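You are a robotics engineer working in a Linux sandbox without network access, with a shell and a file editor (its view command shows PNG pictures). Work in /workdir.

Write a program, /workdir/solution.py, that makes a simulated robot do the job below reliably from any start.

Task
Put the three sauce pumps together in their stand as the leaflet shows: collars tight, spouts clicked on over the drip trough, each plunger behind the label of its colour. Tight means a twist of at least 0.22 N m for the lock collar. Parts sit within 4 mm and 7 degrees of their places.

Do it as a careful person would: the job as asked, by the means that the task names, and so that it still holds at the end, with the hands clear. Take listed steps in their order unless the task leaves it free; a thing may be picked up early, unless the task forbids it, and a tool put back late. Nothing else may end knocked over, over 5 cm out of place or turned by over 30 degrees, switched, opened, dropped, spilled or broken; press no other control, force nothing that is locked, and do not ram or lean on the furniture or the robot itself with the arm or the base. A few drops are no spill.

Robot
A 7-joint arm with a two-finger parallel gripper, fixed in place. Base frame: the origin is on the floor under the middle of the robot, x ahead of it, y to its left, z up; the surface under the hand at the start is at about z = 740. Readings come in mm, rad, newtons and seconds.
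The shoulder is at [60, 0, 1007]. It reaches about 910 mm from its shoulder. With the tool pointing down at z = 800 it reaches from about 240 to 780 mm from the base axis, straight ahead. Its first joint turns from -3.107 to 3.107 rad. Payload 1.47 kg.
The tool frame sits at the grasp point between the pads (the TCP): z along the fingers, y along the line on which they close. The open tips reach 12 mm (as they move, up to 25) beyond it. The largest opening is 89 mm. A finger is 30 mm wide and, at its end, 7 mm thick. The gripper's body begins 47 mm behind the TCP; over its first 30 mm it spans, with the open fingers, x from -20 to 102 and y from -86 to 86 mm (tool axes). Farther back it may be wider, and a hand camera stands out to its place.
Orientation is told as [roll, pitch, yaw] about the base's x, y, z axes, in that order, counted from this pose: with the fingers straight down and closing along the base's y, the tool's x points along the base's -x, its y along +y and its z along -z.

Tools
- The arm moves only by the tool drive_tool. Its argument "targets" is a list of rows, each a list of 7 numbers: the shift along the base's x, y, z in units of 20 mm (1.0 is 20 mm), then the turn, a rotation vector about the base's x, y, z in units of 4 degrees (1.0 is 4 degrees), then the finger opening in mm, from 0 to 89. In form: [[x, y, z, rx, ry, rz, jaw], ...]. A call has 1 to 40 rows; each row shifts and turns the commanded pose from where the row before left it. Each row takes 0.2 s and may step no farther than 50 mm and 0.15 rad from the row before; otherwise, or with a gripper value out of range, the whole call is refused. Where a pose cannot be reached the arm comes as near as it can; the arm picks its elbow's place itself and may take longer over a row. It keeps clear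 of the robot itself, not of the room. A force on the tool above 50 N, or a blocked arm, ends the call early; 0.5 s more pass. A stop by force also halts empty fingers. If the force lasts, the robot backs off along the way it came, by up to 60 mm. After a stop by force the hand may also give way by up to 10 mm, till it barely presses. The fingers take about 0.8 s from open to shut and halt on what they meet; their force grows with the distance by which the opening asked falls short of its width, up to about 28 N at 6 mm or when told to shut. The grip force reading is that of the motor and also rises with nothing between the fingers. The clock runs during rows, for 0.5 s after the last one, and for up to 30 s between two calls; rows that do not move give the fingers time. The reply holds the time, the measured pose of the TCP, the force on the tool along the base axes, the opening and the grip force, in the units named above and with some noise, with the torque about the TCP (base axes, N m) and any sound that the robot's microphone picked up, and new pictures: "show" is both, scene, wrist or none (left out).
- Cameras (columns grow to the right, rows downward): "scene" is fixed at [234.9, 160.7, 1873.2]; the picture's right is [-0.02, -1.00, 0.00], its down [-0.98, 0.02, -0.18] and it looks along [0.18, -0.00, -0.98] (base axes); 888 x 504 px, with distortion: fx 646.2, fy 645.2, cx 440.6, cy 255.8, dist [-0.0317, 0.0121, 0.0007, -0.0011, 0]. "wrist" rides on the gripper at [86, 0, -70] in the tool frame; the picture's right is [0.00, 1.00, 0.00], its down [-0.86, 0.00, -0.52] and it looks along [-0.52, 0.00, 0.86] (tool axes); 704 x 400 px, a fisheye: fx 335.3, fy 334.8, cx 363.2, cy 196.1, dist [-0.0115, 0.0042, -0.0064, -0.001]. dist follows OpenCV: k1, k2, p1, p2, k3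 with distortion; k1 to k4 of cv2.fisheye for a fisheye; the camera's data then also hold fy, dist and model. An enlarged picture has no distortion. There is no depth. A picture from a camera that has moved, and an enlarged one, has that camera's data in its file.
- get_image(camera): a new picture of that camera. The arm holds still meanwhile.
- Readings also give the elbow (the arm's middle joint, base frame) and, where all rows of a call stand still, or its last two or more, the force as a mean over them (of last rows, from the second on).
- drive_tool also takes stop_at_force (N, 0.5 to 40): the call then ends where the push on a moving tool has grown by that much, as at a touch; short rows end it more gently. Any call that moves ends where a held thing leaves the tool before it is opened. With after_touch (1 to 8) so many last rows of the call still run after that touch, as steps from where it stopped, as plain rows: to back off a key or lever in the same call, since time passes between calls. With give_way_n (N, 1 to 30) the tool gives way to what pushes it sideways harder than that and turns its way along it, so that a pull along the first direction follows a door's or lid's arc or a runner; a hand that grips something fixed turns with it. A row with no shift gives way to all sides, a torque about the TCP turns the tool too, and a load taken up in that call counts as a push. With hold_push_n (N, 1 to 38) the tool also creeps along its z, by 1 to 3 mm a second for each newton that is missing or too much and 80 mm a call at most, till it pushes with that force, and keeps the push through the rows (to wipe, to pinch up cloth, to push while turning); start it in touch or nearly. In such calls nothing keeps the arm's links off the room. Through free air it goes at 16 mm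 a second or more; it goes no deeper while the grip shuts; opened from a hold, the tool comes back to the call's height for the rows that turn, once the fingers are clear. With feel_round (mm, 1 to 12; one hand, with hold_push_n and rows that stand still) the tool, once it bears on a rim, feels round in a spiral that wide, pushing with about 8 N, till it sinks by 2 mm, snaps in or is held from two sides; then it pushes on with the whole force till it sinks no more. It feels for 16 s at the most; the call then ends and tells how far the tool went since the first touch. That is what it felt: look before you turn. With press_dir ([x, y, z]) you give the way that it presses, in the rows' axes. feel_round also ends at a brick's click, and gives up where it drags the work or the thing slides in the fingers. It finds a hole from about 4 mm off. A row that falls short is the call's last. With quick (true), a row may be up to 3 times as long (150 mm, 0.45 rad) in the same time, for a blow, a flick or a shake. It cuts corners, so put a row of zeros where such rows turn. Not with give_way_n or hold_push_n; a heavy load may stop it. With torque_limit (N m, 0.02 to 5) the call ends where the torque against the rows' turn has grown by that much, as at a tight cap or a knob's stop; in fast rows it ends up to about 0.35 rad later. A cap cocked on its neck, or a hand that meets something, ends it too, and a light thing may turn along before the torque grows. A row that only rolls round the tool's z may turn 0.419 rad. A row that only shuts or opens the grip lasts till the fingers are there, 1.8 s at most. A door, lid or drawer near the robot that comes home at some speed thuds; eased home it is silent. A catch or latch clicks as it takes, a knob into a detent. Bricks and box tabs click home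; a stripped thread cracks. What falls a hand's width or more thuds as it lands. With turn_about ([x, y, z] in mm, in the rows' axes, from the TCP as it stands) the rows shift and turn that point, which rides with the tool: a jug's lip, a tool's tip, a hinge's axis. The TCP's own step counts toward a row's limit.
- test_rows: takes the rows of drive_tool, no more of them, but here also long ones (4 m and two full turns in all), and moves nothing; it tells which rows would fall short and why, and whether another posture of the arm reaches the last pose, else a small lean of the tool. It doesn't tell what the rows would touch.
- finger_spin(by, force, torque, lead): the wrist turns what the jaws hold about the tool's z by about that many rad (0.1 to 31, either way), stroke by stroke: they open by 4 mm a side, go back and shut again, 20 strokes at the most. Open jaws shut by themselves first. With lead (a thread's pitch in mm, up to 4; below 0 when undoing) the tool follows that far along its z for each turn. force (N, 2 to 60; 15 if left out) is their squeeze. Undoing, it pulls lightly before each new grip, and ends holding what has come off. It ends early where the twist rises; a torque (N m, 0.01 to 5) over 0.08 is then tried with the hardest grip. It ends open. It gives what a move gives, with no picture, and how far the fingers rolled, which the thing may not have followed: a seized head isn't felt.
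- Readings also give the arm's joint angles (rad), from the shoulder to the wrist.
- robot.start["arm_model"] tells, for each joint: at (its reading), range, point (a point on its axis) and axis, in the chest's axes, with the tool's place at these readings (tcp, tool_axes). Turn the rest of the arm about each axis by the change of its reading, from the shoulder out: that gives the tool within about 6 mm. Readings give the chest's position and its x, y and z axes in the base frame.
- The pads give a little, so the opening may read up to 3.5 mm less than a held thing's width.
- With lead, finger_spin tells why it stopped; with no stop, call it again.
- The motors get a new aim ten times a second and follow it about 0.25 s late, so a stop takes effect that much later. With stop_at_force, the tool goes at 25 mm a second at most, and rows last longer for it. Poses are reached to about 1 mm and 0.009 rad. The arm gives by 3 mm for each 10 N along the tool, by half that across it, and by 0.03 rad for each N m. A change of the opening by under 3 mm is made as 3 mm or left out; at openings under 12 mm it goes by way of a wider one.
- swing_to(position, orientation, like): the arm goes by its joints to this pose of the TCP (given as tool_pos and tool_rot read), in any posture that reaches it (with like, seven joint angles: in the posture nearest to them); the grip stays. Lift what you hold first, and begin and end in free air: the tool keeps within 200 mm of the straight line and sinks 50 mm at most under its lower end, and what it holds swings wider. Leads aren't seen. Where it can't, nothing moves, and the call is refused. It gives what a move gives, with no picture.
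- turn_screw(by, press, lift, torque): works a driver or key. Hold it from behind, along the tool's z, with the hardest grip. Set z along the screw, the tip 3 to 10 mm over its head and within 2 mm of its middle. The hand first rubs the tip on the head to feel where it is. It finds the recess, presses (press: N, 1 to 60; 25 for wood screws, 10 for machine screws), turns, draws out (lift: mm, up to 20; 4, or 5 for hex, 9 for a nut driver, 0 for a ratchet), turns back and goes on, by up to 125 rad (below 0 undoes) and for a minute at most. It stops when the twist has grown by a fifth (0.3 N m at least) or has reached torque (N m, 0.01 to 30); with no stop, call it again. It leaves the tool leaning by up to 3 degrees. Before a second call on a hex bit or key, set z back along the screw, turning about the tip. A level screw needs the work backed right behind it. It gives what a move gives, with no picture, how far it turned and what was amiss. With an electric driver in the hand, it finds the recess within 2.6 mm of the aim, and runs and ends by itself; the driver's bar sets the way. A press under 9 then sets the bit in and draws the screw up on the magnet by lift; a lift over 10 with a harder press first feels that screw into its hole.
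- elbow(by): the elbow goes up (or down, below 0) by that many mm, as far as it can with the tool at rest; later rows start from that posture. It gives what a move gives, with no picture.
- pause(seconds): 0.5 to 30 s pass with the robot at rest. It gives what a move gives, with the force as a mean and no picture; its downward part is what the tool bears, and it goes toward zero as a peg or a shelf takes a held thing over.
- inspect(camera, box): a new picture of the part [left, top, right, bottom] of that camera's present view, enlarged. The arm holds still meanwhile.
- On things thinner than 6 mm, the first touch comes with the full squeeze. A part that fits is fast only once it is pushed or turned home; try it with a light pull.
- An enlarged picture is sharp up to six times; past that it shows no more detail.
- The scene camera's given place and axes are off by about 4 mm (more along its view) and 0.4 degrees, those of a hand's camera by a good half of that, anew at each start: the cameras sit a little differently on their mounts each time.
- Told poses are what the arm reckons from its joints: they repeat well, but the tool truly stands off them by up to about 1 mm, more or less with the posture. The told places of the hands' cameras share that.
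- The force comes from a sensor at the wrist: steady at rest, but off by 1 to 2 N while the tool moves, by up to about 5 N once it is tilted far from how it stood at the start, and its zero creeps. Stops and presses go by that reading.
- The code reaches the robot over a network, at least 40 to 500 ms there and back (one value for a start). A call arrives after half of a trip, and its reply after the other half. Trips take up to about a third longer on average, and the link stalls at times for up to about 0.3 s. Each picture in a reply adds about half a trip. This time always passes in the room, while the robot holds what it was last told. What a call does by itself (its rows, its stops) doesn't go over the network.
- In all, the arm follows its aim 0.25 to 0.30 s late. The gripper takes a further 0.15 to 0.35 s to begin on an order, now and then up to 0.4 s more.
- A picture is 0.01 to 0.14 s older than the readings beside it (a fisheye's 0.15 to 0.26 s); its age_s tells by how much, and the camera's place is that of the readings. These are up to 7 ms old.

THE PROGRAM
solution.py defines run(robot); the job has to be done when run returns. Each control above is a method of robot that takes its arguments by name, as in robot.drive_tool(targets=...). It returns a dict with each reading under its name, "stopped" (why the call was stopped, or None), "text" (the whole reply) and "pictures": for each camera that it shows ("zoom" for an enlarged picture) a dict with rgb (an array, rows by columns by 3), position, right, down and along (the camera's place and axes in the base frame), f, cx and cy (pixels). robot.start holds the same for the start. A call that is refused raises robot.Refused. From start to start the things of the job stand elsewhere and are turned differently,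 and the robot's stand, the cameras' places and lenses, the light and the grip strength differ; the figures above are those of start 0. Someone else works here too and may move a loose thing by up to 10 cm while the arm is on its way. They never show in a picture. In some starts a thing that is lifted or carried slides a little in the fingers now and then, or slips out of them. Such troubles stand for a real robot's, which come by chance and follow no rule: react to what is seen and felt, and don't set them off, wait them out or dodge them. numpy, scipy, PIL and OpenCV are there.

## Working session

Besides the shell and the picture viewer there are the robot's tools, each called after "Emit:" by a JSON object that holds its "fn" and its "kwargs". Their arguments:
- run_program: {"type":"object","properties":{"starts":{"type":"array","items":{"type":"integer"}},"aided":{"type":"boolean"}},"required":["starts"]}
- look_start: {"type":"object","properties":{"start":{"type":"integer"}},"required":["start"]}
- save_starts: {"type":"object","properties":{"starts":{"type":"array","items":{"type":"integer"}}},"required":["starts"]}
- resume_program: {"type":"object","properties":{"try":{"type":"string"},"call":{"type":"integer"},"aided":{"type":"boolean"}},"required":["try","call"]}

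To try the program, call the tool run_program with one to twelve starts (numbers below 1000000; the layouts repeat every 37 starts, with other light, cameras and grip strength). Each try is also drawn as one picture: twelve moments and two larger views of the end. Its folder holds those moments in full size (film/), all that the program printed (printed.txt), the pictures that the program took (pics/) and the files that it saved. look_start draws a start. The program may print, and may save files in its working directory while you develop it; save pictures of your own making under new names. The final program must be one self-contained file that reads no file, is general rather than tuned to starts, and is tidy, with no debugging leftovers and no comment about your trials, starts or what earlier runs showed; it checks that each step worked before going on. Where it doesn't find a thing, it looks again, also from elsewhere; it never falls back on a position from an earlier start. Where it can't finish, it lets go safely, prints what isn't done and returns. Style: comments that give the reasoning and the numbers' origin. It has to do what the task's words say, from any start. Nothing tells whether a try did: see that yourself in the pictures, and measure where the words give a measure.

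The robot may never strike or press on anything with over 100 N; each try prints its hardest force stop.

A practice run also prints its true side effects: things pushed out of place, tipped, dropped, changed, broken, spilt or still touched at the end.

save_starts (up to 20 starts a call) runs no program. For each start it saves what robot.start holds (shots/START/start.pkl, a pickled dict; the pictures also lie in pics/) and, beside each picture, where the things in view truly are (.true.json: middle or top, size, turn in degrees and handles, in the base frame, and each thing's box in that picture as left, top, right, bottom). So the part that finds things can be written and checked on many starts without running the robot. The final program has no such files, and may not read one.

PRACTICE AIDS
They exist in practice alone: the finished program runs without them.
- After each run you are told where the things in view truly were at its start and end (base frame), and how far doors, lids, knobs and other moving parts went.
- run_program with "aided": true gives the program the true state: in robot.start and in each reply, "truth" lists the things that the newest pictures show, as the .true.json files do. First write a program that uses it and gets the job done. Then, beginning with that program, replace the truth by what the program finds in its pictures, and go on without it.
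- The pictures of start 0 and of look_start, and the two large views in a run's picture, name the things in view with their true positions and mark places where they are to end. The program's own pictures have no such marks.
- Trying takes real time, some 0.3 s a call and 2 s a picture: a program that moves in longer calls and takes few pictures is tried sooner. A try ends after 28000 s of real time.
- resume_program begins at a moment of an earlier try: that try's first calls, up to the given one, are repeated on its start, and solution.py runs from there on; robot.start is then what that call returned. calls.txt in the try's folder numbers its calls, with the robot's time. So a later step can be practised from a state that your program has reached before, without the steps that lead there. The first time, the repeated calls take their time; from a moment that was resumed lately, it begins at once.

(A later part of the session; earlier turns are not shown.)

```bash
cd /workdir; cat src/40_world.py src/50_arm.py
```

```text
# ---------------------------------------------------------------------------------------------
# What is known to be where.
# ---------------------------------------------------------------------------------------------

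MATS = (TRAY, PLAIN_MAT)
FIXTURES = (STAND, TRAY, LEAFLET, BASKET, PLAIN_MAT)
COUNTS = {STAND: 1, TRAY: 1, LEAFLET: 1, BASKET: 1,
          JAR: 3, LID: 3, PLAIN_MAT: 1, TROUGH: 1, PLUNGER: 3, BARREL: 3, COLLAR: 3, SPOUT: 3}
PLAIN, DOUBTFUL = 0.5, 0.35             # scores of a thing that is plainly, or perhaps, there
TABLE_TOP = box((-2000, 2000), (-2000, 2000), (TABLE - 100, TABLE))


class Thing:
    def __init__(self, shape, T, colour=None):
        self.shape, self.T, self.colour = shape, T, colour
        self.seat = None                # where it has been put in
        self.fast = False               # screwed tight or clicked on

    @property
    def name(self):
        return f"{self.colour} {self.shape.name}" if self.colour else self.shape.name

    @property
    def middle(self):
        return apply(self.T, self.shape.middle)

    @property
    def skin(self):
        return apply(self.T, self.shape.skin)

    @property
    def solids(self):
        return self.shape.at(self.T)


class World:
    def __init__(self, views):
        """From pictures of the whole bench: the table is the largest patch of white and teal."""
        self.things, self.held, self.white = [], None, table_white(views)
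        ticks = np.arange(-1100, 1100, 10.0)
        grid, votes = spots(ticks, ticks, TABLE), np.zeros(len(ticks) ** 2)
        for view in views:
            seen = view.shows(grid)
            rgb = view.sample(view.rgb, view.project(grid[seen])) / self.white
            votes[seen] += np.where(has_tone(rgb, "teal") | (rgb.min(1) > 0.7), 1, -0.9)
        patches = (votes > 0).reshape(len(ticks), -1).astype(np.uint8)
        labels = cv2.connectedComponents(cv2.morphologyEx(patches, cv2.MORPH_OPEN, None))[1].ravel()
        self.table = ConvexHull(grid[labels == np.bincount(labels)[1:].argmax() + 1, :2]).equations

    def inside(self, points):
        """How far the points are inside the table's outline."""
        return -(points[..., :2] @ self.table[:, :2].T + self.table[:, 2]).max(-1)

    def of(self, *shapes):
        return [t for t in self.things if t.shape in shapes]

    def loose(self):
        return [t for t in self.things if t.shape not in FIXTURES and not t.seat and t is not self.held]

    def on(self, base):
        return [t for t in self.things if t.seat and t.seat.base is base]

    def solids(self, but=()):
        return [s for t in self.things if t not in but and t is not self.held for s in t.solids]

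    def move(self, thing, T):
        """Note a thing's new pose; what sits on it goes along."""
        for t in self.on(thing):
            self.move(t, T @ inv(thing.T) @ t.T)
        thing.T = T

    def forget(self, thing):
        for t in self.on(thing):
            self.forget(t)
        self.things.remove(thing)

    def rested(self, shape, T):
        """The pose raised or lowered till the shape just stands on the table or on a mat."""
        skin = apply(T, shape.skin)
        ground = np.full(len(skin), TABLE)
        for mat in (t.solids[0] for t in self.of(*MATS)):
            ground[(np.abs(mat.local(skin)) < mat.half - 3)[:, :2].all(1)] = TABLE + MAT
        return shifted(T, (ground - skin[:, 2]).max() * Z)

    def between(self, views, place, radius, but=()):
        """The solids that may hide something within this radius of the place from these views."""
        rays = np.vstack([np.linspace(place, view.eye, 25) for view in views])
        return [s for s in self.solids(but) if s.distance(rays).min() < radius + 12]

    def colours(self, points, views, others=()):
        """The colours, relative to the table's, at those of the points that the views show."""
        return np.vstack([view.sample(view.rgb, view.project(points))[view.shows(points, (), others)]
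                          for view in views]) / self.white

    def judge(self, shape, T, views, shift=5.0, rise=0.7, tilt=2.0, reach=4.0, but=()):
        """Fit the shape near pose T; gives the pose, and a score by its edges and its colour, or
        None if too little of it is in view."""
        others = self.between(views, apply(T, shape.middle), shape.radius, but)
        if shape in MATS:
            others = [s for s in others if s.T[2, 3] > TABLE + MAT]
        views = [v for v in views if v.shows(apply(T, shape.paint), (), others).mean() > 0.35]
        if not views:
            return T, None
        slack = [shift, shift, rise, tilt, tilt, 5.0]
        T, support = fit(shape, T, views, slack, reach, others, sway=0.2 * (len(views) > 1))
        colours = self.colours(apply(T, shape.paint), views, others)
        return T, support * (has_tone(colours, shape.tone).mean() if len(colours) else 0.0)

    def refine(self, thing, views):
        """Fit a loose thing anew and give its score. Most likely it stands squarely on the table
        or on a mat; any other pose has to be borne by something and suit the pictures better."""
        shape, but = thing.shape, [thing]
        rest = max(shape.rests, key=lambda rest: rest[2, :3] @ thing.T[2, :3])
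        R = swing(thing.T[:3, :3] @ rest[2, :3], Z) @ thing.T[:3, :3]
        square = self.rested(shape, pose(thing.middle - R @ shape.middle, R))
        starts = [square]
        if rest[2, 2] < 0.5 and not shape.period:           # few edges place a lying rod lengthwise
            starts += [square @ pose(d * Z) for d in (-5, 5)]
        results = [self.judge(shape, T, views, 3.0, 0.7, 0.4, but=but) for T in starts]
        T, score = max(results, key=lambda result: result[1] or 0)
        for start in (T, thing.T) if score is not None else ():
            loose, better = self.judge(shape, start, views, 3.0, 4.0, 5.0, but=but)
            props = self.solids(but + self.of(*MATS))
            borne = (loose[2, 3] < self.rested(shape, loose)[2, 3] + 2.5
                     or distance(props, apply(loose, shape.skin)).min() < 2.5)
            if borne and (better or 0) > score + 0.05:
                T, score = loose, better - 0.05
        if (score or 0) > DOUBTFUL:
            thing.T = max(T, shifted(self.rested(shape, T), -1.0 * Z), key=lambda T: T[2, 3])
        return score

    def overlaps(self, shape, T):
        """Whether the shape would reach into a known thing by more than a fit's error."""
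        skin, middle = apply(T, np.vstack([shape.skin, shape.paint])), apply(T, shape.middle)
        for t in self.things:
            if t is self.held or (t.shape in MATS) != (shape in MATS):
                continue
            gap = norm(t.middle - middle)
            if gap < t.shape.radius + shape.radius and distance(t.solids, skin).min() < -3.5:
                return True
            if gap < (200 if shape in MATS else 15) and (t.shape is shape or shape in MATS):
                return True
        return False

    def find(self, shape, charts, rests, least, level=None, tilt=2.0):
        """Search the charts for such things of this shape as are missing, and add the best.
        Without a level they stand on the table or on a mat."""
        missing = COUNTS[shape] - len(self.of(shape))
        if not missing:
            return
        height = level or (TABLE if shape in FIXTURES else TABLE + MAT / 2)
        views, leads = [chart.view for chart in charts], []
        known = [s for t in self.things if t.shape not in MATS and t is not self.held
                 for s in t.solids if s.T[2, 3] > height - 5]
        for chart in charts:
            leads += chart.search(shape, rests, height, known, missing + 3)
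        tried, judged = [], []
        for _, T in sorted(leads, key=lambda lead: -lead[0]):
            ends = apply(T, shape.skin[[0, -1]] if shape.period == 360 else [shape.middle])
            if self.inside(apply(T, shape.middle)) < (-60 if shape is BASKET else 0):
                continue
            if self.overlaps(shape, T) or any(np.abs(ends - e).max() < 5 for e in tried):
                continue
            tried.append(ends)
            judged.append(self.judge(shape, T, views, tilt=0.3 if shape in FIXTURES else tilt))
            if len(judged) >= 3 * missing + 3:
                break
        # A thing that has fallen over shows fewer edges, so an upright one can pass for it.
        judged = [(T, (score or 0) * np.interp(T[2, 2], (-1, 0, 1), (0.6, 0.85, 1))) for T, score in judged]
        for T, score in sorted(judged, key=lambda result: -result[1]):
            if LOG.get("all"): log("   lead", shape.name, apply(T, shape.middle), T[2, 2], heading(T[:3, 0]), score) #DBG
            if missing and score > least and not self.overlaps(shape, T):
                colours = self.colours(apply(T, shape.paint), views, self.solids())
                self.things.append(Thing(shape, T, colour_name(colours) if shape is PLUNGER else None))
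                missing -= 1
                log("found", self.things[-1].name, self.things[-1].middle, T[2, 2], score) #DBG

    def take_stock(self, charts):
        """Plain finds come first, as they keep doubtful ones off their edges."""
        for shape in COUNTS:
            self.find(shape, charts, shape.rests[:1], DOUBTFUL if shape in FIXTURES else PLAIN)
        for shape in COUNTS:
            self.find(shape, charts, shape.rests, DOUBTFUL, tilt=5.0)
        for thing in self.loose():
            self.refine(thing, [chart.view for chart in charts])

# ---------------------------------------------------------------------------------------------
# The arm: reach, and moves.
# ---------------------------------------------------------------------------------------------

class Trouble(Exception):
    """A step did not go as it should; the message says how."""


def rodrigues(vectors):
    return Rotation.from_rotvec(vectors).as_matrix()


class Chain:
    """The arm's joints as robot.start describes them, for many poses at a time."""

    def __init__(self, start):
        model = start["arm_model"]
        chest = pose(start["chest position"], np.array(start["chest axes"]).T)
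        self.at, self.range = np.array(model["at"]), np.array(model["range"])
        self.points = apply(chest, model["point"])
        self.axes = unit(np.array(model["axis"]) @ chest[:3, :3].T)
        axes = Rotation.from_matrix(np.array(model["tool_axes"]).T).as_matrix()
        self.tool = chest @ pose(model["tcp"], axes)
        self.shoulder = self.points[1]

    def forward(self, q):
        """Tool poses, and each joint's point and axis."""
        T = np.tile(np.eye(4), (len(q), 1, 1))
        points, axes = np.zeros((2, len(q), 7, 3))
        for j, (point, axis) in enumerate(zip(self.points, self.axes)):
            points[:, j], axes[:, j] = T[:, :3, :3] @ point + T[:, :3, 3], T[:, :3, :3] @ axis
            step = np.tile(np.eye(4), (len(q), 1, 1))
            step[:, :3, :3] = rodrigues((q[:, j:j + 1] - self.at[j]) * axis)
            step[:, :3, 3] = point - step[:, :3, :3] @ point
            T = T @ step
        return T @ self.tool, points, axes

    def split(self, T):
        """Tool poses as the arm feels them: distance and bearing from the shoulder, and twist.

        At twist 0 the camera points away from the robot and the last joint is in the middle of its
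        range; it cannot pass the camera by the robot's side, at 180 degrees."""
        out, M = T[..., :2, 3] - self.shoulder[:2], T[..., :3, :3] @ DOWN
        bearing = heading(out.T)
        yaw = heading([M[..., 0, 0] + M[..., 1, 1], M[..., 1, 0] - M[..., 0, 1]])
        return norm(out, axis=-1), bearing, wrap(yaw + 180 - bearing)

    def join(self, radius, bearing, z, twist=0.0, tilt=(0, 0, 0)):
        """The pose with these; the tilt is a rotation vector in axes that turn with the bearing."""
        R = turn(Z, bearing)
        return pose(R @ (radius, 0, z) + self.shoulder * [1, 1, 0],
                    R @ turn(tilt) @ turn(Z, twist + 180) @ DOWN)

    def solve(self, poses):
        """Joint angles with the elbow up, whether they will do, and the joints' points."""
        poses = np.array(poses)
        q = np.tile([0, 0.2, 0, 1.9, 0, 1.0, 0], (len(poses), 1))
        _, bearing, twist = self.split(poses)
        q[:, 0], q[:, 6] = rad(bearing), -rad(twist)
        free = [0, 1, 3, 4, 5, 6]
        for _ in range(24):
            T, points, axes = self.forward(q)
            turned = Rotation.from_matrix(poses[:, :3, :3] @ T[:, :3, :3].transpose(0, 2, 1))
            error = np.hstack([poses[:, :3, 3] - T[:, :3, 3], 200 * turned.as_rotvec()])
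            J = np.concatenate([np.cross(axes, T[:, None, :3, 3] - points), 200 * axes], 2)[:, free]
            step = np.linalg.solve(J @ J.transpose(0, 2, 1) + 30 * np.eye(6), J @ error[..., None])
            q[:, free] += step[..., 0] / np.maximum(1, np.abs(step).max(1) / 0.4)
        # The margins leave room for corrections. The elbow is straight at about 0.4 rad and swings
        # aside near its fold, and the wrist whirls round where it is straight, at 0 rad.
        fine = (norm(error, axis=1) < 1.5) & (q[:, 3] > 0.65) & (q[:, 3] < 2.85) & (q[:, 5] > 0.2)
        fine &= ((q > self.range[:, 0] + 0.15) & (q < self.range[:, 1] - 0.15)).all(1)
        return q, fine, points


class Arm:
    """Moves the tool and keeps the latest readings."""

    def __init__(self, robot):
        self.robot, self.chain = robot, Chain(robot.start)
        self.jaw, self.heard = OPEN, ""
        self.read(robot.start)

    def read(self, reply):
        self.T = pose(reply["tool_pos"], Rotation.from_euler("xyz", reply["tool_rot"]).as_matrix() @ DOWN)
        self.width, self.force = reply["grip_width"], np.array(reply["force"])
        self.joints, self.elbow = np.array(reply["joint angles"]), np.array(reply["elbow"])
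        self.stopped = reply["stopped"]
        self.heard += " ".join(line for line in reply["text"].split("\n") if line.startswith("heard"))
        LOG["t"] = reply["t"] #DBG
        if self.stopped or "heard" in reply["text"]: log("  arm", self.p, self.width, self.force, (self.stopped or "")[:70], [x for x in reply["text"].split("\n") if "heard" in x]) #DBG
        return reply

    @property
    def p(self):
        return self.T[:3, 3]

    def rows(self, poses, stride):
        """Rows through the poses: at most `stride` mm and, within the tool's limit, 7 degrees each."""
        rows, last = [], self.T
        for T in poses:
            shift, spin = T[:3, 3] - last[:3, 3], rotvec(T[:3, :3] @ last[:3, :3].T)
            n = int(max(1, np.ceil(norm(shift) / stride), np.ceil(norm(spin) / rad(7))))
            rows += [[*(shift / n / 20), *(np.degrees(spin) / n / 4), self.jaw]] * n
            last = T
        return [[float(value) for value in row] for row in rows]

    def drive(self, poses, stride=40.0, rest=0, **options):
        """Go through the poses and rest for so many rows; False if the call was stopped."""
        rows = self.rows(poses, stride) + [[0.0] * 6 + [float(self.jaw)]] * rest
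        for first in range(0, len(rows), 40):
            self.read(self.robot.drive_tool(targets=rows[first:first + 40], **options))
            if self.stopped:
                return False
        return True

    def settle(self, T):
        """Poses are reached to about 1 mm; correct what is left by the reading."""
        for _ in range(3):
            if norm(T[:3, 3] - self.p) < 0.25 and norm(rotvec(T[:3, :3] @ self.T[:3, :3].T)) < 0.004:
                break
            self.drive([T], rest=1)

    def grip(self, jaw):
        self.jaw = float(np.clip(jaw, 0, OPEN))
        self.drive([], rest=3)

    def raise_elbow(self):
        """The arm lets its elbow drift aside, which uses up the last joint's range."""
        _, fine, points = self.chain.solve([self.T])
        if fine[0] and norm(points[0, 3] - self.elbow) > 90:
            self.read(self.robot.elbow(by=200))
```

```bash
cd /workdir; cat src/55_plan.py
```

```text
# ---------------------------------------------------------------------------------------------
# Planning: how to hold a part, and which way to go.
# ---------------------------------------------------------------------------------------------

PAD = 15.0          # half of a finger's width
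BACK = 50.0         # the fingers come and go along their own direction over this distance
HIGH = 80.0         # the first look at a part is from this much higher still
GAPS = (7.0, 3.5)   # between an open finger and the part, with room and without


class Grip:
    """The tool's pose in a part's frame, the part's width there, and how poor a hold it is."""

    def __init__(self, G, width, cost=0.0):
        self.G, self.width, self.cost = G, width, cost

    def jaw(self, gap):
        return min(self.width + 2 * gap, OPEN)


def clearances(solids, balls):
    """For each solid, the room that it leaves to each set of balls (x, y, z, radius)."""
    centres = balls[..., :3].reshape(-1, 3)
    low, high = centres.min(0), centres.max(0)
    room = [np.full(balls.shape[:-2], 1e3)]
    for s in solids:
        size = np.abs(s.T[:3, :3]) @ s.half + 75
        if (s.T[:3, 3] + size > low).all() and (s.T[:3, 3] - size < high).all():
            room.append((s.distance(balls[..., :3]) - balls[..., 3]).min(-1))
    return np.array(room)


def carried(poses, balls):
    """The balls, given in the tool frame, at each of these tool poses."""
    centres = balls[:, :3] @ poses[..., :3, :3].swapaxes(-1, -2) + poses[..., None, :3, 3]
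    return np.concatenate([centres, np.broadcast_to(balls[:, 3:], centres.shape[:-1] + (1,))], -1)


def grips(shape, width, zone, floor, places, tilts, frame=np.eye(4), cost=0.0):
    """Grips that close along the y of `frame`. The pads can bear on the zone (x from, to; z from,
    to), and their lowest corner is at z = floor; their ends are tried at each x of `places` and
    each tilt about y. The part's symmetry gives the rest."""
    zone = spots(np.arange(zone[0], zone[1] + 0.1, 2), 0, np.arange(zone[2], zone[3] + 0.1))
    own, middle = shape.solids, apply(inv(frame), shape.middle)
    for x, tilt in itertools.product(places, sorted({*tilts, *np.negative(tilts)})):
        R = turn(Y, tilt)
        end = np.array([x, 0, floor + PAD * abs(R[2, 0])])
        across, _, behind = ((zone - end) @ R).T
        depth = np.minimum(np.minimum(PAD - np.abs(across), behind), 38 - behind)
        touched = zone[depth > 1]
        # Without 6 mm of contact the part would swing round between the pads.
        if depth.max() < 3.5 or norm(np.ptp(touched, axis=0)) < 4:
            continue
        poor = cost + 5 / min(depth.max(), 10) + abs(touched[:, 0].mean() - middle[0]) / 40
        for flip in (0, 180) if shape.period == 360 else (0,):
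            G = frame @ pose(end + tip(width) * R[:, 2], R @ turn(Z, flip) @ DOWN)
            way = np.array([G @ pose(-d * Z) for d in (0, 12, 24, 36)])
            shut = clearances(own, carried(G, hand_balls(width + 0.2)))
            if min(shut.min(), clearances(own, carried(way, hand_balls(width + 7))).min()) > 0:
                yield Grip(G, width, poor)


def about(x, degrees):
    return pose((x, 0, 0), turn(Z, degrees))


# The floors keep the fingers off what the part stands on, before and after it is put in. The
# costlier grips are for parts that stand far off, hemmed in, or have fallen over.
GRIPS = {
    TROUGH: [*grips(TROUGH, 40, (-120, 120, 1, 19), 5, (-60, -30, 0, 30, 60), (0, 15, 30), about(0, 90))],
    JAR: [*grips(JAR, 56, (-53, 53, 0, 110), 84, (-40, -20, 0, 20, 40), (0, 15, 30, 45)),
          *grips(JAR, 56, (-53, 53, 0, 110), 92, (-40, -20, 0, 20, 40), (15, 30, 45, 60), cost=0.5),
          *grips(JAR, 2.5, (-20, 20, 0, 110), 88, (-4, 0, 4), (0, 15, 30, 45), about(58.75, 90), 3.0),
          *grips(JAR, 2.5, (-20, 20, 0, 110), 88, (-4, 0, 4), (0, 15, 30, 45), about(58.75, -90), 3.0)],
    LID: [*grips(LID, 60, (-54, 54, 8, 16), 4.5, (-30, -15, 0, 15, 30), (0, 15, 30, 45)),
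          *(g for a in range(0, 180, 30)
            for g in grips(LID, 32, (0, 0, 16, 27), 18, (-10, 0, 10), (0, 15, 30), about(NECK, a), 6.0))],
    BARREL: [*grips(BARREL, 24, (0, 0, 117, 129), 118, (-10, -6.5, -3, 0, 3, 6.5, 10), (0, 15, 30, 45, 60, 75)),
             *grips(BARREL, 24, (0, 0, 22, 112), 60, (-7, -2, 2, 7), (45, 60, 75, 90, 105, 120, 135), cost=2.0)],
    COLLAR: [*grips(COLLAR, 45.6, (0, 0, 0, 16), 4, (-10, -5, 0, 5, 10), (0, 15, 30, 45, 60))],
    SPOUT: [*grips(SPOUT, 20, (-10, 10, 0, 28), 7, (-8, 0, 8), (0, 15, 30, 45)),
            *grips(SPOUT, 20, (-10, 10, 0, 28), 7, (-6, 0, 6), (30, 45, 60), about(0, 90), 1.5)],
    PLUNGER: [*grips(PLUNGER, 34, (0, 0, 80, 89), 75, (-8, 0, 8), (0, 15, 30, 45)),
              *grips(PLUNGER, 34, (0, 0, 80, 89), 66, (-8, -4, 0, 4, 8), (45, 60, 75), cost=1.0),
              *grips(PLUNGER, 19.4, (0, 0, 50, 78), 47, (-8, -5, 5, 8), (90, 105), cost=4.0),
              *(g for a in (-90, 90) for g in grips(PLUNGER, 11, (-6, 6, 11, 16), 10.7, (0,), (0,),
                                                    pose((0, 0, 85.5), turn(X, a)), 5.0))],
}


class Stances:
    """The tool poses in which each grip can take a part from one of these poses, or leave it there.
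    The fingers need this much room."""

    def __init__(self, chain, grips, poses, solids, room=1.2):
        self.grips, self.solids, self.room, self.found = grips, solids + [TABLE_TOP], room, {}
        self.tools = poses @ np.array([g.G for g in grips])[:, None]
        self.costs = np.full(self.tools.shape[:2], np.inf)
        down = self.tools[..., 2, 2] < -0.25
        if down.any():
            tools = self.tools[down]
            q, fine, _ = chain.solve(np.vstack([tools, tools @ pose(-BACK * Z) + pose(HIGH * Z) - pose()]))
            q, fine = q[:len(tools)], fine[:len(tools)] & fine[len(tools):]
            lean, view = (np.degrees(np.arccos(np.clip(-tools[:, 2, :3] @ v, -1, 1)))
                          for v in (Z, CAMERA[:3, 2]))
            # Best is a hand that points down, with its camera looking down and its joints mid-range.
            cost = (lean / 30) ** 2 + 0.5 * (view / 45) ** 2 + (q[:, 6] / 2.2) ** 2
            cost += np.maximum(0, np.abs(q[:, 3] - 1.8) - 0.7) * 3 + np.maximum(0, 0.5 - q[:, 5]) * 4
            self.costs[down] = np.where(fine, cost, np.inf)

    def prefer(self, T):
        """Make the present direction of the hand a little cheaper, so that a plan is kept."""
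        cos = (np.einsum("...ij,ij", self.tools[..., :3, :3], T[:3, :3]) - 1) / 2
        self.costs -= 0.6 * (cos > np.cos(rad(10)))

    def best(self, k):
        """For grip k: (cost, tool pose, opening) of its best stance that leaves the hand room."""
        if k not in self.found:
            grip, usable = self.grips[k], np.isfinite(self.costs[k])
            tools, self.found[k] = self.tools[k, usable], (np.inf, None, None)
            ups = np.array([pose(d * Z) - pose() for d in (0, 12, 25, 50, 80)])
            backs = tools[:, None] @ np.array([pose(-d * Z) for d in (0, 20, BACK)])
            for gap in GAPS if usable.any() else ():
                ways = (np.hstack([backs, backs[:, -1:] + ups[3:]]), tools[:, None] + ups)
                balls = np.hstack([carried(way, hand_balls(jaw))
                                   for way, jaw in zip(ways, (grip.jaw(gap), grip.width))])
                # The fingers' place and size are well known; the rest of the hand needs more room.
                balls[..., FINGER_BALLS:, 3] += 3.5
                room = clearances(self.solids, balls.reshape(len(tools), -1, 4))
                costs = self.costs[k, usable] + (np.maximum(0, 8 - room) ** 2).sum(0) / 25
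                costs = np.where(room.min(0) > self.room, costs + (GAPS[0] - gap) / 3, np.inf)
                if costs.min() < self.found[k][0]:
                    self.found[k] = costs.min(), tools[costs.argmin()], grip.jaw(gap)
        return self.found[k]


class Plan:
    """The cheapest grip that suits both the stances for taking a part and those for leaving it."""

    def __init__(self, takes, leaves, limit=np.inf):
        self.cost = np.inf
        least = takes.costs.min(1) + leaves.costs.min(1) + [g.cost for g in takes.grips]
        for k in np.argsort(least):
            if least[k] >= min(self.cost, limit):
                break
            taking, take, jaw = takes.best(k)
            cost = taking + takes.grips[k].cost + (leaves.best(k)[0] if take is not None else 0)
            if cost < self.cost:
                self.cost, self.grip, self.take, self.jaw = cost, takes.grips[k], take, jaw
                _, self.leave, self.release = leaves.best(k)


def route(arm, goal, balls, solids, floor):
    """Tool poses from over the present one to over the goal, in an arc about the robot. It is high
    enough to leave the balls (the hand and its load) 18 mm of room and, on the way, above `floor`.
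    """
    chain, ends = arm.chain, np.array([arm.T, goal])
    radius, bearing, twist = chain.split(ends)
    twist[0] += 360 * round((-np.degrees(arm.joints[6]) - twist[0]) / 360)
    # A tilt that stays the same for the tool, not for the arm, keeps a load upright as it turns.
    leans = [rotvec(swing(-Z, turn(Z, -b - w) @ T[:3, 2])) for T, b, w in zip(ends, bearing, twist)]
    tilts = [turn(Z, w) @ lean for w, lean in zip(twist, leans)]
    best = None
    for detour, upright in itertools.product((False, True), (True, False)):
        # On the detour the hand turns only at 450 mm from the shoulder, where it turns most freely.
        stops = np.array([radius[0], 450, 450, radius[1]]) if detour else np.linspace(*radius, 4)
        length = np.hypot(rad(np.ptp(bearing)) * stops.max(), 3 * np.abs(np.diff(stops)).max())
        spin = np.ptp(twist) + np.ptp(bearing) + np.degrees(norm(leans[1] - leans[0]))
        s = np.linspace(0, 1, 2 * int(max(length / 32, spin / 7 * (1 + 2 * detour), 1)) + 3)
        poses = []
        for here, done in zip(s, np.clip(3 * s - 1, 0, 1) if detour else s):
            mix = np.array([1 - done, done])
            tilt = turn(Z, mix @ twist) @ (mix @ leans) if upright else mix @ tilts
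            z, b = np.array([1 - here, here]) @ np.column_stack([ends[:, 2, 3], bearing])
            poses.append(chain.join(np.interp(3 * here, range(4), stops), b, z, mix @ twist, tilt))
        poses = np.array(poses)
        away = norm(poses[:, None, :2, 3] - ends[:, :2, 3], axis=-1).min(1) > 30
        for _ in range(60):
            placed = carried(poses, balls)
            low = clearances(solids, placed).min(0) < 18
            low |= away & ((placed[..., 2] - placed[..., 3]).min(1) < floor)
            if not low.any():
                break
            # The rows cut corners, so the neighbours go up too; and the way has no dips.
            z = poses[:, 2, 3]
            for i in np.flatnonzero(low):
                near = np.abs(np.arange(len(s)) - i)
                z = np.maximum(z, poses[i, 2, 3] + 8 - 25 * np.maximum(near - 2, 0))
            poses[:, 2, 3] = np.minimum(np.maximum.accumulate(z), np.maximum.accumulate(z[::-1])[::-1])
        q, fine, _ = chain.solve(poses)
        faults = (~fine).sum() + (np.abs(np.diff(q, axis=0)).max(1) > 0.3).sum()
        if best is None or faults < best[0]:
            best = faults, poses[::2]
        if not faults:
            break
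    if best[0]: log("  route faults", best[0], len(best[1])) #DBG
    return best[1]
```

```bash
cd /workdir; cat src/60_job.py
```

```text
# ---------------------------------------------------------------------------------------------
# The job.
# ---------------------------------------------------------------------------------------------

# The leaflet's steps: the part, what it goes on, where its foot comes to rest there, and how far it
# goes in or over. A collar first rests on the start of its thread.
STEPS = [(TROUGH, STAND, [(-85, 0, 8)], 4),
         (JAR, STAND, [(35, y, 8) for y in BAYS], 30),
         (LID, JAR, [(0, 0, 102.5)], 8),
         (BARREL, LID, [(NECK, 0, -85)], 112),
         (COLLAR, LID, [(NECK, 0, 25.7)], 19),
         (SPOUT, LID, [(PORT, 0, 16)], 9),
         (PLUNGER, BARREL, [(0, 0, 79)], 50)]
THREAD = 6.5        # how far a collar goes down its thread, in two turns
TWIST = 0.3         # N m: a third over the 0.22 that counts as tight


class Seat:
    """A place for a part on another thing: one of the leaflet's, or one to rest it on for a while."""

    def __init__(self, shape, base, offset, depth, final=True):
        self.shape, self.base, self.offset, self.depth, self.final = shape, base, offset, depth, final

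    @property
    def T(self):
        return self.base.T @ self.offset


class Job:
    def __init__(self, robot):
        self.robot, self.arm, self.fix = robot, Arm(robot), pose()
        self.lens = View(robot.start["pictures"]["wrist"], pose())
        self.world = World([View(robot.start["pictures"]["scene"], pose())])
        self.labels = None                          # their colours, bay by bay
        self.grip = self.errand = self.like = None  # how the held part is held, and where it goes

    # ----- moving -----

    def drive(self, poses, **options):
        """Drive, and see that the load is still there; False if the call was stopped."""
        done, thing = self.arm.drive(poses, **options), self.world.held
        if thing:
            thing.T = self.arm.T @ inv(self.grip.G)
            gone = "left the tool" in (self.arm.stopped or "") and self.arm.width < 1.5
            if gone or abs(self.arm.width - self.grip.width) > 4.5:
                self.world.held = None
                self.world.forget(thing)
                raise Trouble(f"the {thing.name} slipped out of the fingers")
        return done

    def move(self, poses, **options):
        """A move that should meet nothing."""
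        if not self.drive(poses, **options):
            raise Trouble(f"a move was {self.arm.stopped}")

    def go(self, goal, jaw=None, down=True):
        """Go up, over to the goal and, if wanted, down to it."""
        arm, thing = self.arm, self.world.held
        balls = np.vstack([hand_balls(arm.width), hand_balls(jaw or arm.width)[:FINGER_BALLS]])
        if thing:
            load = apply(inv(self.grip.G), thing.shape.skin)
            balls = np.vstack([balls, np.insert(load, 3, 0.0, axis=1)])
        # A load clears the cloths on the table; an empty hand clears all loose things, wherever
        # they may have been put since.
        floor = TABLE + (60 if thing else 150)
        way = route(arm, goal, balls, self.world.solids(), floor)
        if way[0][2, 3] > arm.p[2] + 5:
            self.move(way[:1], stride=20)
        arm.raise_elbow()
        arm.jaw = jaw or arm.jaw
        self.move(way[1:], rest=1)
        if down and arm.p[2] > goal[2, 3] + 2:
            self.move([goal], stride=25, rest=1)

    def let_go(self, jaw):
        self.world.held = None
        self.arm.grip(jaw)
        self.move([self.arm.T @ pose(-BACK * Z)], stride=12, rest=1)

    # ----- looking -----

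    def look(self, points=None):
        """An enlarged picture from the hand: of these points, or as wide as a square one gets."""
        frame = np.array(self.lens.rgb.shape[1::-1])
        size, centre = frame[1] - 8, self.lens.centre
        if points is not None:
            pixels = np.clip(self.lens.project(points, self.arm.T @ CAMERA), 0, frame)
            size = np.clip(np.ptp(pixels, axis=0).max() + 40, 160, size)
            centre = (pixels.min(0) + pixels.max(0)) / 2
        corner = np.clip(centre - size / 2, 0, frame - size)
        reply = self.robot.inspect(camera="wrist", box=[int(v) for v in (*corner, *corner + int(size))])
        LOG["n"] += 1 #DBG
        LOG["looks"].append(dict(tool=self.arm.T, jaw=self.arm.width, fix=self.fix, white=self.world.white, table=self.world.table, things=[(t.shape.name, t.T, t.colour, t.seat is not None, t is self.world.held) for t in self.world.things])) #DBG
        pickle.dump(LOG["looks"], open("looks.pkl", "wb")) #DBG
        return View(reply["pictures"]["zoom"], self.fix, self.arm.T, self.arm.width)

    def look_down(self, bearings, radius=500.0):
        """Pictures straight down on the bench from 530 mm above it, where one spans 35 degrees of
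        bearing to each side. Tilting the hand by 31 degrees makes its camera look straight down."""
        views, here = [], self.arm.chain.split(self.arm.T)[1]
        for bearing in sorted(bearings, reverse=bool(here > np.mean(bearings))):
            goal = self.arm.chain.join(radius, bearing, TABLE + 456, tilt=(0, rad(-31), 0))
            self.go(goal, None if self.world.held else OPEN)
            views.append(self.look())
            if self.world.held:
                views[-1].hand += self.world.held.solids
        return views

    def bearings(self, first=-84):
        """Those at which the table lies."""
        fan = np.arange(first, 99, 28)
        places = np.array([self.arm.chain.join(520, bearing, TABLE)[:3, 3] for bearing in fan])
        return fan[self.world.inside(places) > -80]

    def charts(self, views):
        return [Chart(view, self.world.white, view.eye, 440) for view in views]

    def get_ready(self):
        """Find the stand, true the hand's camera on it, read its labels and find the rest."""
        for first in (-84, -70):
            views = self.look_down(self.bearings(first))
            self.world = world = World(views)
            charts = self.charts(views)
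            for shape in (STAND, LEAFLET):
                world.find(shape, charts, shape.rests, DOUBTFUL)
            if world.of(STAND):
                break
        else:
            raise Trouble("the stand is not to be seen")
        # Turning the hand over one place turns the error of the camera's mount with it, which
        # tells that error from the stand's place.
        stand, near = world.of(STAND)[0], []
        radius, bearing, _ = self.arm.chain.split(stand.T)
        for twist in (100, 0, -100):
            self.go(self.arm.chain.join(radius, bearing, TABLE + 260, twist))
            near.append(self.look())
        stand.T, support = fit(STAND, stand.T, near, [4, 4, 1, 0.2, 0.2, 2],
                               mount=[2.5, 2.5, 5, 0.3, 0.3, 0.3])
        self.fix = inv(near[0].told) @ near[0].camera
        self.labels = [colour_name(world.colours(apply(stand.T, points), near)) for points in LABELS]
        log("stand", stand.T[:3, 3], heading(stand.T[:3, 0]), support, "fix", self.fix[:3, 3], self.labels) #DBG
        for view in views:
            view.camera = view.told @ self.fix
        world.take_stock(self.charts(views))

    def review(self, views):
        """Drop what is no longer where it was, and search for all that is missing."""
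        world = self.world
        for thing in world.loose():
            score = world.refine(thing, views)
            if score is not None and score < DOUBTFUL:
                log("gone", thing.name, thing.middle, score) #DBG
                world.forget(thing)
        for seat in self.open_seats():
            if len(world.of(seat.shape)) < COUNTS[seat.shape]:
                thing = Thing(seat.shape, seat.T, self.label(seat))
                if self.sits(thing, seat, views, PLAIN):
                    world.things.append(thing)
                    thing.seat = seat
        world.take_stock(self.charts(views))

    def sits(self, thing, seat, views, least):
        """Whether the pictures show the part in the seat."""
        shape = thing.shape
        T, score = self.world.judge(shape, seat.T, views, 2.5, 2.5, 2.5, but=[thing])
        off = apply(T, shape.middle) - apply(seat.T, shape.middle)
        log("sits?", thing.name, score, off, angle(T[:3, 2], Z), wrap(heading(T[:3, 0]) - heading(seat.T[:3, 0]))) #DBG
        return (score or 0) > least and np.abs(off).max() < 4 and angle(T[:3, 2], Z) < 5

    # ----- choosing -----

    def label(self, seat):
        """The colour that a part in this seat has to have."""
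        y = apply(inv(self.world.of(STAND)[0].T), seat.T[:3, 3])[1]
        return self.labels[np.abs(y - np.array(BAYS)).argmin()] if seat.shape is PLUNGER else None

    def open_seats(self):
        """The empty seats of the first step that is not complete."""
        for shape, under, places, depth in STEPS:
            taken = [t.seat.T for t in self.world.of(shape) if t.seat]
            seats = [Seat(shape, base, pose(p), depth) for base in self.world.of(under) for p in places]
            seats = [s for s in seats if all(norm((s.T - T)[:3, 3]) > 1 for T in taken)]
            if seats:
                return seats
        return []

    def stances(self, thing, T, grips=None):
        return Stances(self.arm.chain, grips or GRIPS[thing.shape], T @ thing.shape.likes,
                       self.world.solids([thing]))

    def resting_places(self, thing):
        """Where a part can be put down for a new grip: an empty holder, or a free spot on a mat."""
        shape, world, seats = thing.shape, self.world, []
        others = [s for s in world.solids([thing]) if s.T[2, 3] > TABLE + MAT]
        for tray, (x, y, radius, top) in itertools.product(world.of(TRAY), HOLDERS):
            above = apply(tray.T, [(x, y, top + 20)])
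            if shape is (BARREL if radius > 12 else PLUNGER) and distance(others, above) > 12:
                seats.append(Seat(shape, tray, pose((x, y, MAT)), top - MAT, False))
        rest = shape.rests[1 if shape in (BARREL, PLUNGER) else 0]
        for yaw in range(0, shape.period or (45 if shape is COLLAR else 360), 45):
            free = []
            for mat, p in itertools.product(world.of(*MATS), spots(*[range(-105, 106, 35)] * 2, MAT)):
                seat = Seat(shape, mat, pose(p, turn(Z, yaw)) @ rest, 0, False)
                skin = apply(seat.T, shape.skin[::3])
                if np.abs(apply(inv(mat.T), skin)[:, :2]).max() < 128:
                    room = distance(others, skin).min()
                    ease = min(room, 70) - abs(self.arm.chain.split(seat.T)[0] - 480) / 4
                    free += [(ease, seat)] * bool(room > 15)
            seats += [max(free, key=lambda item: item[0])[1]] if free else []
        return seats

    def choose(self, things, seats, again=False):
        """The cheapest (plan, part, seat) that puts one of the parts into one of the seats, or else
        onto a resting place from which it can be put in."""
        best, limit = None, np.inf
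        takes = {thing: self.stances(thing, thing.T) for thing in things}
        leaves = {seat: self.stances(things[0], seat.T) for seat in seats}
        pairs = [(t, s) for t in things for s in seats if not s.final or t.colour == self.label(s)]
        if again:
            takes[things[0]].prefer(self.arm.T)
        for thing, seat in pairs:
            # Filling the farthest seat first spares carrying parts over those that are in.
            gain = norm(seat.T[:3, 3] - np.mean([t.middle for t in things], axis=0)) / 100
            plan = Plan(takes[thing], leaves[seat], limit + gain)
            if plan.cost - gain < limit:
                best, limit = (plan, thing, seat), plan.cost - gain
        for thing in things if best is None and not again else ():
            for place in self.resting_places(thing):
                between = self.stances(thing, place.T)
                first = Plan(takes[thing], between, limit)
                cost = first.cost + min((Plan(between, leaves[s], limit - first.cost).cost
                                         for t, s in pairs if t is thing and first.cost < limit),
                                        default=np.inf)
                if cost < limit:
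                    best, limit = (first, thing, place), cost
        if best is None:
            raise Trouble(f"there is no way to take hold of a {things[0].name} and put it in")
        log("plan", best[1].name, best[1].middle, "final" if best[2].final else "REST", best[2].T[:3, 3], best[0].cost, "w", best[0].grip.width, best[0].jaw, "lean", angle(best[0].take[:3, 2], -Z), angle(best[0].leave[:3, 2], -Z), "twist", self.arm.chain.split(best[0].take)[2], self.arm.chain.split(best[0].leave)[2]) #DBG
        return best

    # ----- taking and leaving -----

    def fetch(self, things, seats):
        """Take up a part for one of the seats, after a look from above it and one from close by."""
        arm, world, views = self.arm, self.world, []
        plan, thing, seat = self.choose(things, seats)
        for height in (HIGH, 0.0):
            ready = shifted(plan.take @ pose(-BACK * Z), height * Z)
            self.go(ready, plan.jaw, down=not height)
            views.append(self.look(None if height else thing.skin))
            before = thing.T #DBG
            score = world.refine(thing, views)
            log("refined", thing.name, score, thing.middle, thing.middle - apply(before, thing.shape.middle), angle(thing.T[:3, 2], Z)) #DBG
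            if (score is None and not height) or (score is not None and score < DOUBTFUL):
                raise Trouble(f"the {thing.name} is not where it was")
            for other in world.loose() if height else (): #DBG
                if other is not thing and norm(other.middle - thing.middle) < 220: #DBG
                    T, sc = world.judge(other.shape, other.T, views, 3.0, but=[other]) #DBG
                    log("    near", other.name, sc, (T - other.T)[:3, 3]) #DBG
            plan, thing, seat = self.choose([thing], [seat], again=True)
        ready = plan.take @ pose(-BACK * Z)
        if norm(ready[:3, 3] - arm.p) > 15 or norm(ready[:3, :3] - arm.T[:3, :3]) > 0.2:
            self.go(ready, plan.jaw)
        arm.jaw = plan.jaw
        self.move([ready])
        if not self.drive([plan.take], stride=5, stop_at_force=4):
            short = norm(arm.p - plan.take[:3, 3])
            if short > 3:
                plan.grip.cost += 1
                self.let_go(plan.jaw)
                raise Trouble(f"the fingers met something {short:.0f} mm short of the {thing.name}")
        arm.settle(arm.T if arm.stopped else plan.take)
        arm.grip(plan.grip.width - 10)
        log("gripped", arm.p - plan.take[:3, 3], arm.width, arm.force) #DBG
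        if not max(plan.grip.width - 4, 0.8) < arm.width < plan.grip.width + 2.5:
            plan.grip.cost += 1
            self.let_go(plan.jaw)
            raise Trouble(f"the fingers did not close on the {thing.name} as they should")
        world.held, self.errand = thing, seat
        self.grip = Grip(plan.grip.G, plan.grip.width)
        self.like = inv(seat.T) @ plan.leave @ inv(plan.grip.G)
        self.move([shifted(arm.T, 20 * Z)], stride=7)

    def see_load(self, view):
        """Measure how the part sits in the fingers. They fix it along the line on which they close;
        it can have slid along the pads, and turned about that line."""
        thing, tool = self.world.held, self.arm.T
        frame = tool @ pose((tip(self.grip.width) - 8) * Z)
        T, support = fit(thing.shape, thing.T, [view], [1.5, 0.8, 1.5, 1.0, 1.0, 0.5], 2.5, frame=frame)
        first = support #DBG
        sag = -unit(tool[2, :3] * [1, 0, 1])
        for slide, spin in itertools.product((0, 6, 12), (0, -8, 8)) if support < 0.6 else [(0, 0)]:
            start = frame @ pose(slide * sag, turn(Y, spin)) @ inv(frame) @ thing.T
            slid, better = fit(thing.shape, start, [view], [5, 1, 5, 1.5, 7, 1], 4.0, frame=frame)
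            if better > support + 0.05:
                T, support = slid, better - 0.05
        d = inv(frame) @ T @ inv(thing.T) @ frame #DBG
        log("load", thing.name, first, support, d[:3, 3], np.degrees(rotvec(d[:3, :3]))) #DBG
        if support > 0.25:
            thing.T, self.grip = T, Grip(inv(T) @ tool, self.grip.width)
        view.hand += thing.solids

    def see_base(self, base, view):
        """Measure where the thing stands that the part goes on. A jar has 4 mm of play in its bay."""
        world, lowest = self.world, base
        while lowest.seat and lowest.seat.base.seat:
            lowest = lowest.seat.base
        # The fit starts from level and from the known height, so that its errors do not add up.
        height = lowest.seat.T[2, 3] if lowest.seat else TABLE
        world.move(lowest, pose((*lowest.T[:2, 3], height), turn(Z, heading(lowest.T[:3, 0]))))
        T, score = world.judge(base.shape, base.T, [view], 3.0, 0.5, 0.2, but=[base])
        log("base", base.name, score, (T - base.T)[:3, 3], wrap(heading(T[:3, 0]) - heading(base.T[:3, 0]))) #DBG
        if (score or 0) < 0.25:
            return False
        world.move(lowest, T @ inv(base.T) @ lowest.T)
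        return True

    def deliver(self):
        """Carry the held part to its seat, sight both in one picture, and lower it in by feel."""
        arm, thing, seat = self.arm, self.world.held, self.errand
        # A lid hides the jar under it, so it is held back from the camera's side.
        stance = seat.T @ self.like @ self.grip.G
        aside = -unit(stance[:3, 0] * [1, 1, 0]) * (70 if seat.base.shape is JAR else 0)
        self.go(shifted(stance, (seat.depth + 22) * Z + aside), down=False)
        view = self.look(None if seat.base.shape in FIXTURES else np.vstack([thing.skin, seat.base.skin]))
        self.see_load(view)
        seen = self.see_base(seat.base, view) if seat.depth else True
        stance = seat.T @ self.like @ self.grip.G
        jaw = Stances(arm.chain, [self.grip], (seat.T @ self.like)[None],
                      self.world.solids(), room=-1.0).best(0)[2]
        if jaw is None:
            log("BLOCKED") #DBG
            jaw = self.grip.jaw(GAPS[1])
        over = shifted(stance, (seat.depth + 6) * Z)
        self.move([shifted(over, (arm.p[2] - over[2, 3]) * Z), over], stride=20, rest=1)
        arm.settle(over)
        arm.heard = ""
        high = self.lower(stance)
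        log("lowered", high, arm.p - stance[:3, 3], arm.force) #DBG
        if high > 4:
            self.move([over], stride=10)
            raise Trouble(f"the {thing.name} stuck {high:.0f} mm above its seat")
        if seat.final and thing.shape is SPOUT:
            self.click()
        self.let_go(jaw)
        thing.T = seat.T
        if seat.final:
            thing.seat = seat
            if not self.sits(thing, seat, [self.look(thing.skin)], 0.25):
                log("NOT SEATED?") #DBG

    def lower(self, stance):
        """Go down till the load bears; gives how far above the stance that is. The last rows are
        short for a soft touch, and a second, firmer push gets a part past a chamfer."""
        arm = self.arm
        if arm.p[2] < stance[2, 3] + 16 or self.drive([shifted(stance, 8 * Z)], stride=5, stop_at_force=5):
            self.drive([shifted(stance, -8 * Z)], stride=2, stop_at_force=5)
        if arm.p[2] > stance[2, 3] + 4:
            log("firmer", arm.p - stance[:3, 3], arm.force) #DBG
            self.drive([shifted(stance, -8 * Z)], stride=4, stop_at_force=9)
        return arm.p[2] - stance[2, 3]

    def click(self):
        """Push a spout on till it snaps; push fits take 6 to 24 N."""
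        for force in (12, 18, 26):
            if "snap" not in self.arm.heard:
                self.drive([shifted(self.arm.T, -14 * Z)], stride=2, stop_at_force=force)
        self.world.held.fast = "snap" in self.arm.heard
        log("click", self.world.held.fast, self.arm.p) #DBG

    def tighten(self, collar):
        """Screw a collar down, with the hand upright on the neck's axis."""
        arm, grip = self.arm, Grip(pose((0, 0, 4.5 + tip(45.6)), DOWN), 45.6)
        collar.T = collar.seat.T
        stances = self.stances(collar, collar.T, [grip])
        stances.prefer(arm.T)
        _, stance, jaw = stances.best(0)
        if stance is None:
            raise Trouble("there is no room to turn the collar")
        self.go(stance @ pose(-BACK * Z), jaw)
        if not self.drive([stance], stride=5, stop_at_force=4):
            self.let_go(jaw)
            raise Trouble("the fingers met something on their way to the collar")
        arm.settle(stance)
        rolled = 0.0
        while rolled < 30 and not arm.stopped:
            reply = arm.read(self.robot.finger_spin(by=16, force=15, torque=TWIST, lead=2.8))
            rolled += reply["fingers rolled"]
        log("spun", rolled, arm.p - stance[:3, 3], arm.stopped) #DBG
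        self.let_go(arm.width)
        collar.fast = True
        collar.T = shifted(collar.seat.T, -THREAD * Z)
        T, sc = self.world.judge(COLLAR, collar.T, [self.look(collar.skin)], 2.5, 3.0, 2.5, but=[collar]) #DBG
        log("collar", sc, (T - collar.T)[:3, 3], angle(T[:3, 2], Z)) #DBG

    # ----- the whole -----

    def step(self):
        """Do the next thing; False if nothing is left."""
        world, seats = self.world, self.open_seats()
        slack = [t for t in world.of(COLLAR) if t.seat and not t.fast]
        if world.held:
            self.deliver()
        elif slack:
            self.tighten(slack[0])
        elif seats:
            things = [t for t in world.loose() if t.shape is seats[0].shape]
            if not things:
                self.review(self.look_down(self.bearings()))
                raise Trouble(f"a {seats[0].shape.name} is missing")
            self.fetch(things, seats)
        return bool(seats or slack)

    def work(self):
        self.get_ready()
        for _ in range(12):
            try:
                while self.step():
                    pass
                return
            except Trouble as trouble:
                log("TROUBLE", trouble) #DBG
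                print(f"{trouble}; looking again".capitalize())
                if not self.world.held:
                    here = self.arm.chain.split(self.arm.T)[1]
                    self.review(self.look_down([here - 12, here + 12]))


def run(robot):
    job = Job(robot)
    job.work()
    log("END", time.process_time()) #DBG
    job.look_down([job.arm.chain.split(job.world.of(STAND)[0].T)[1]])
```

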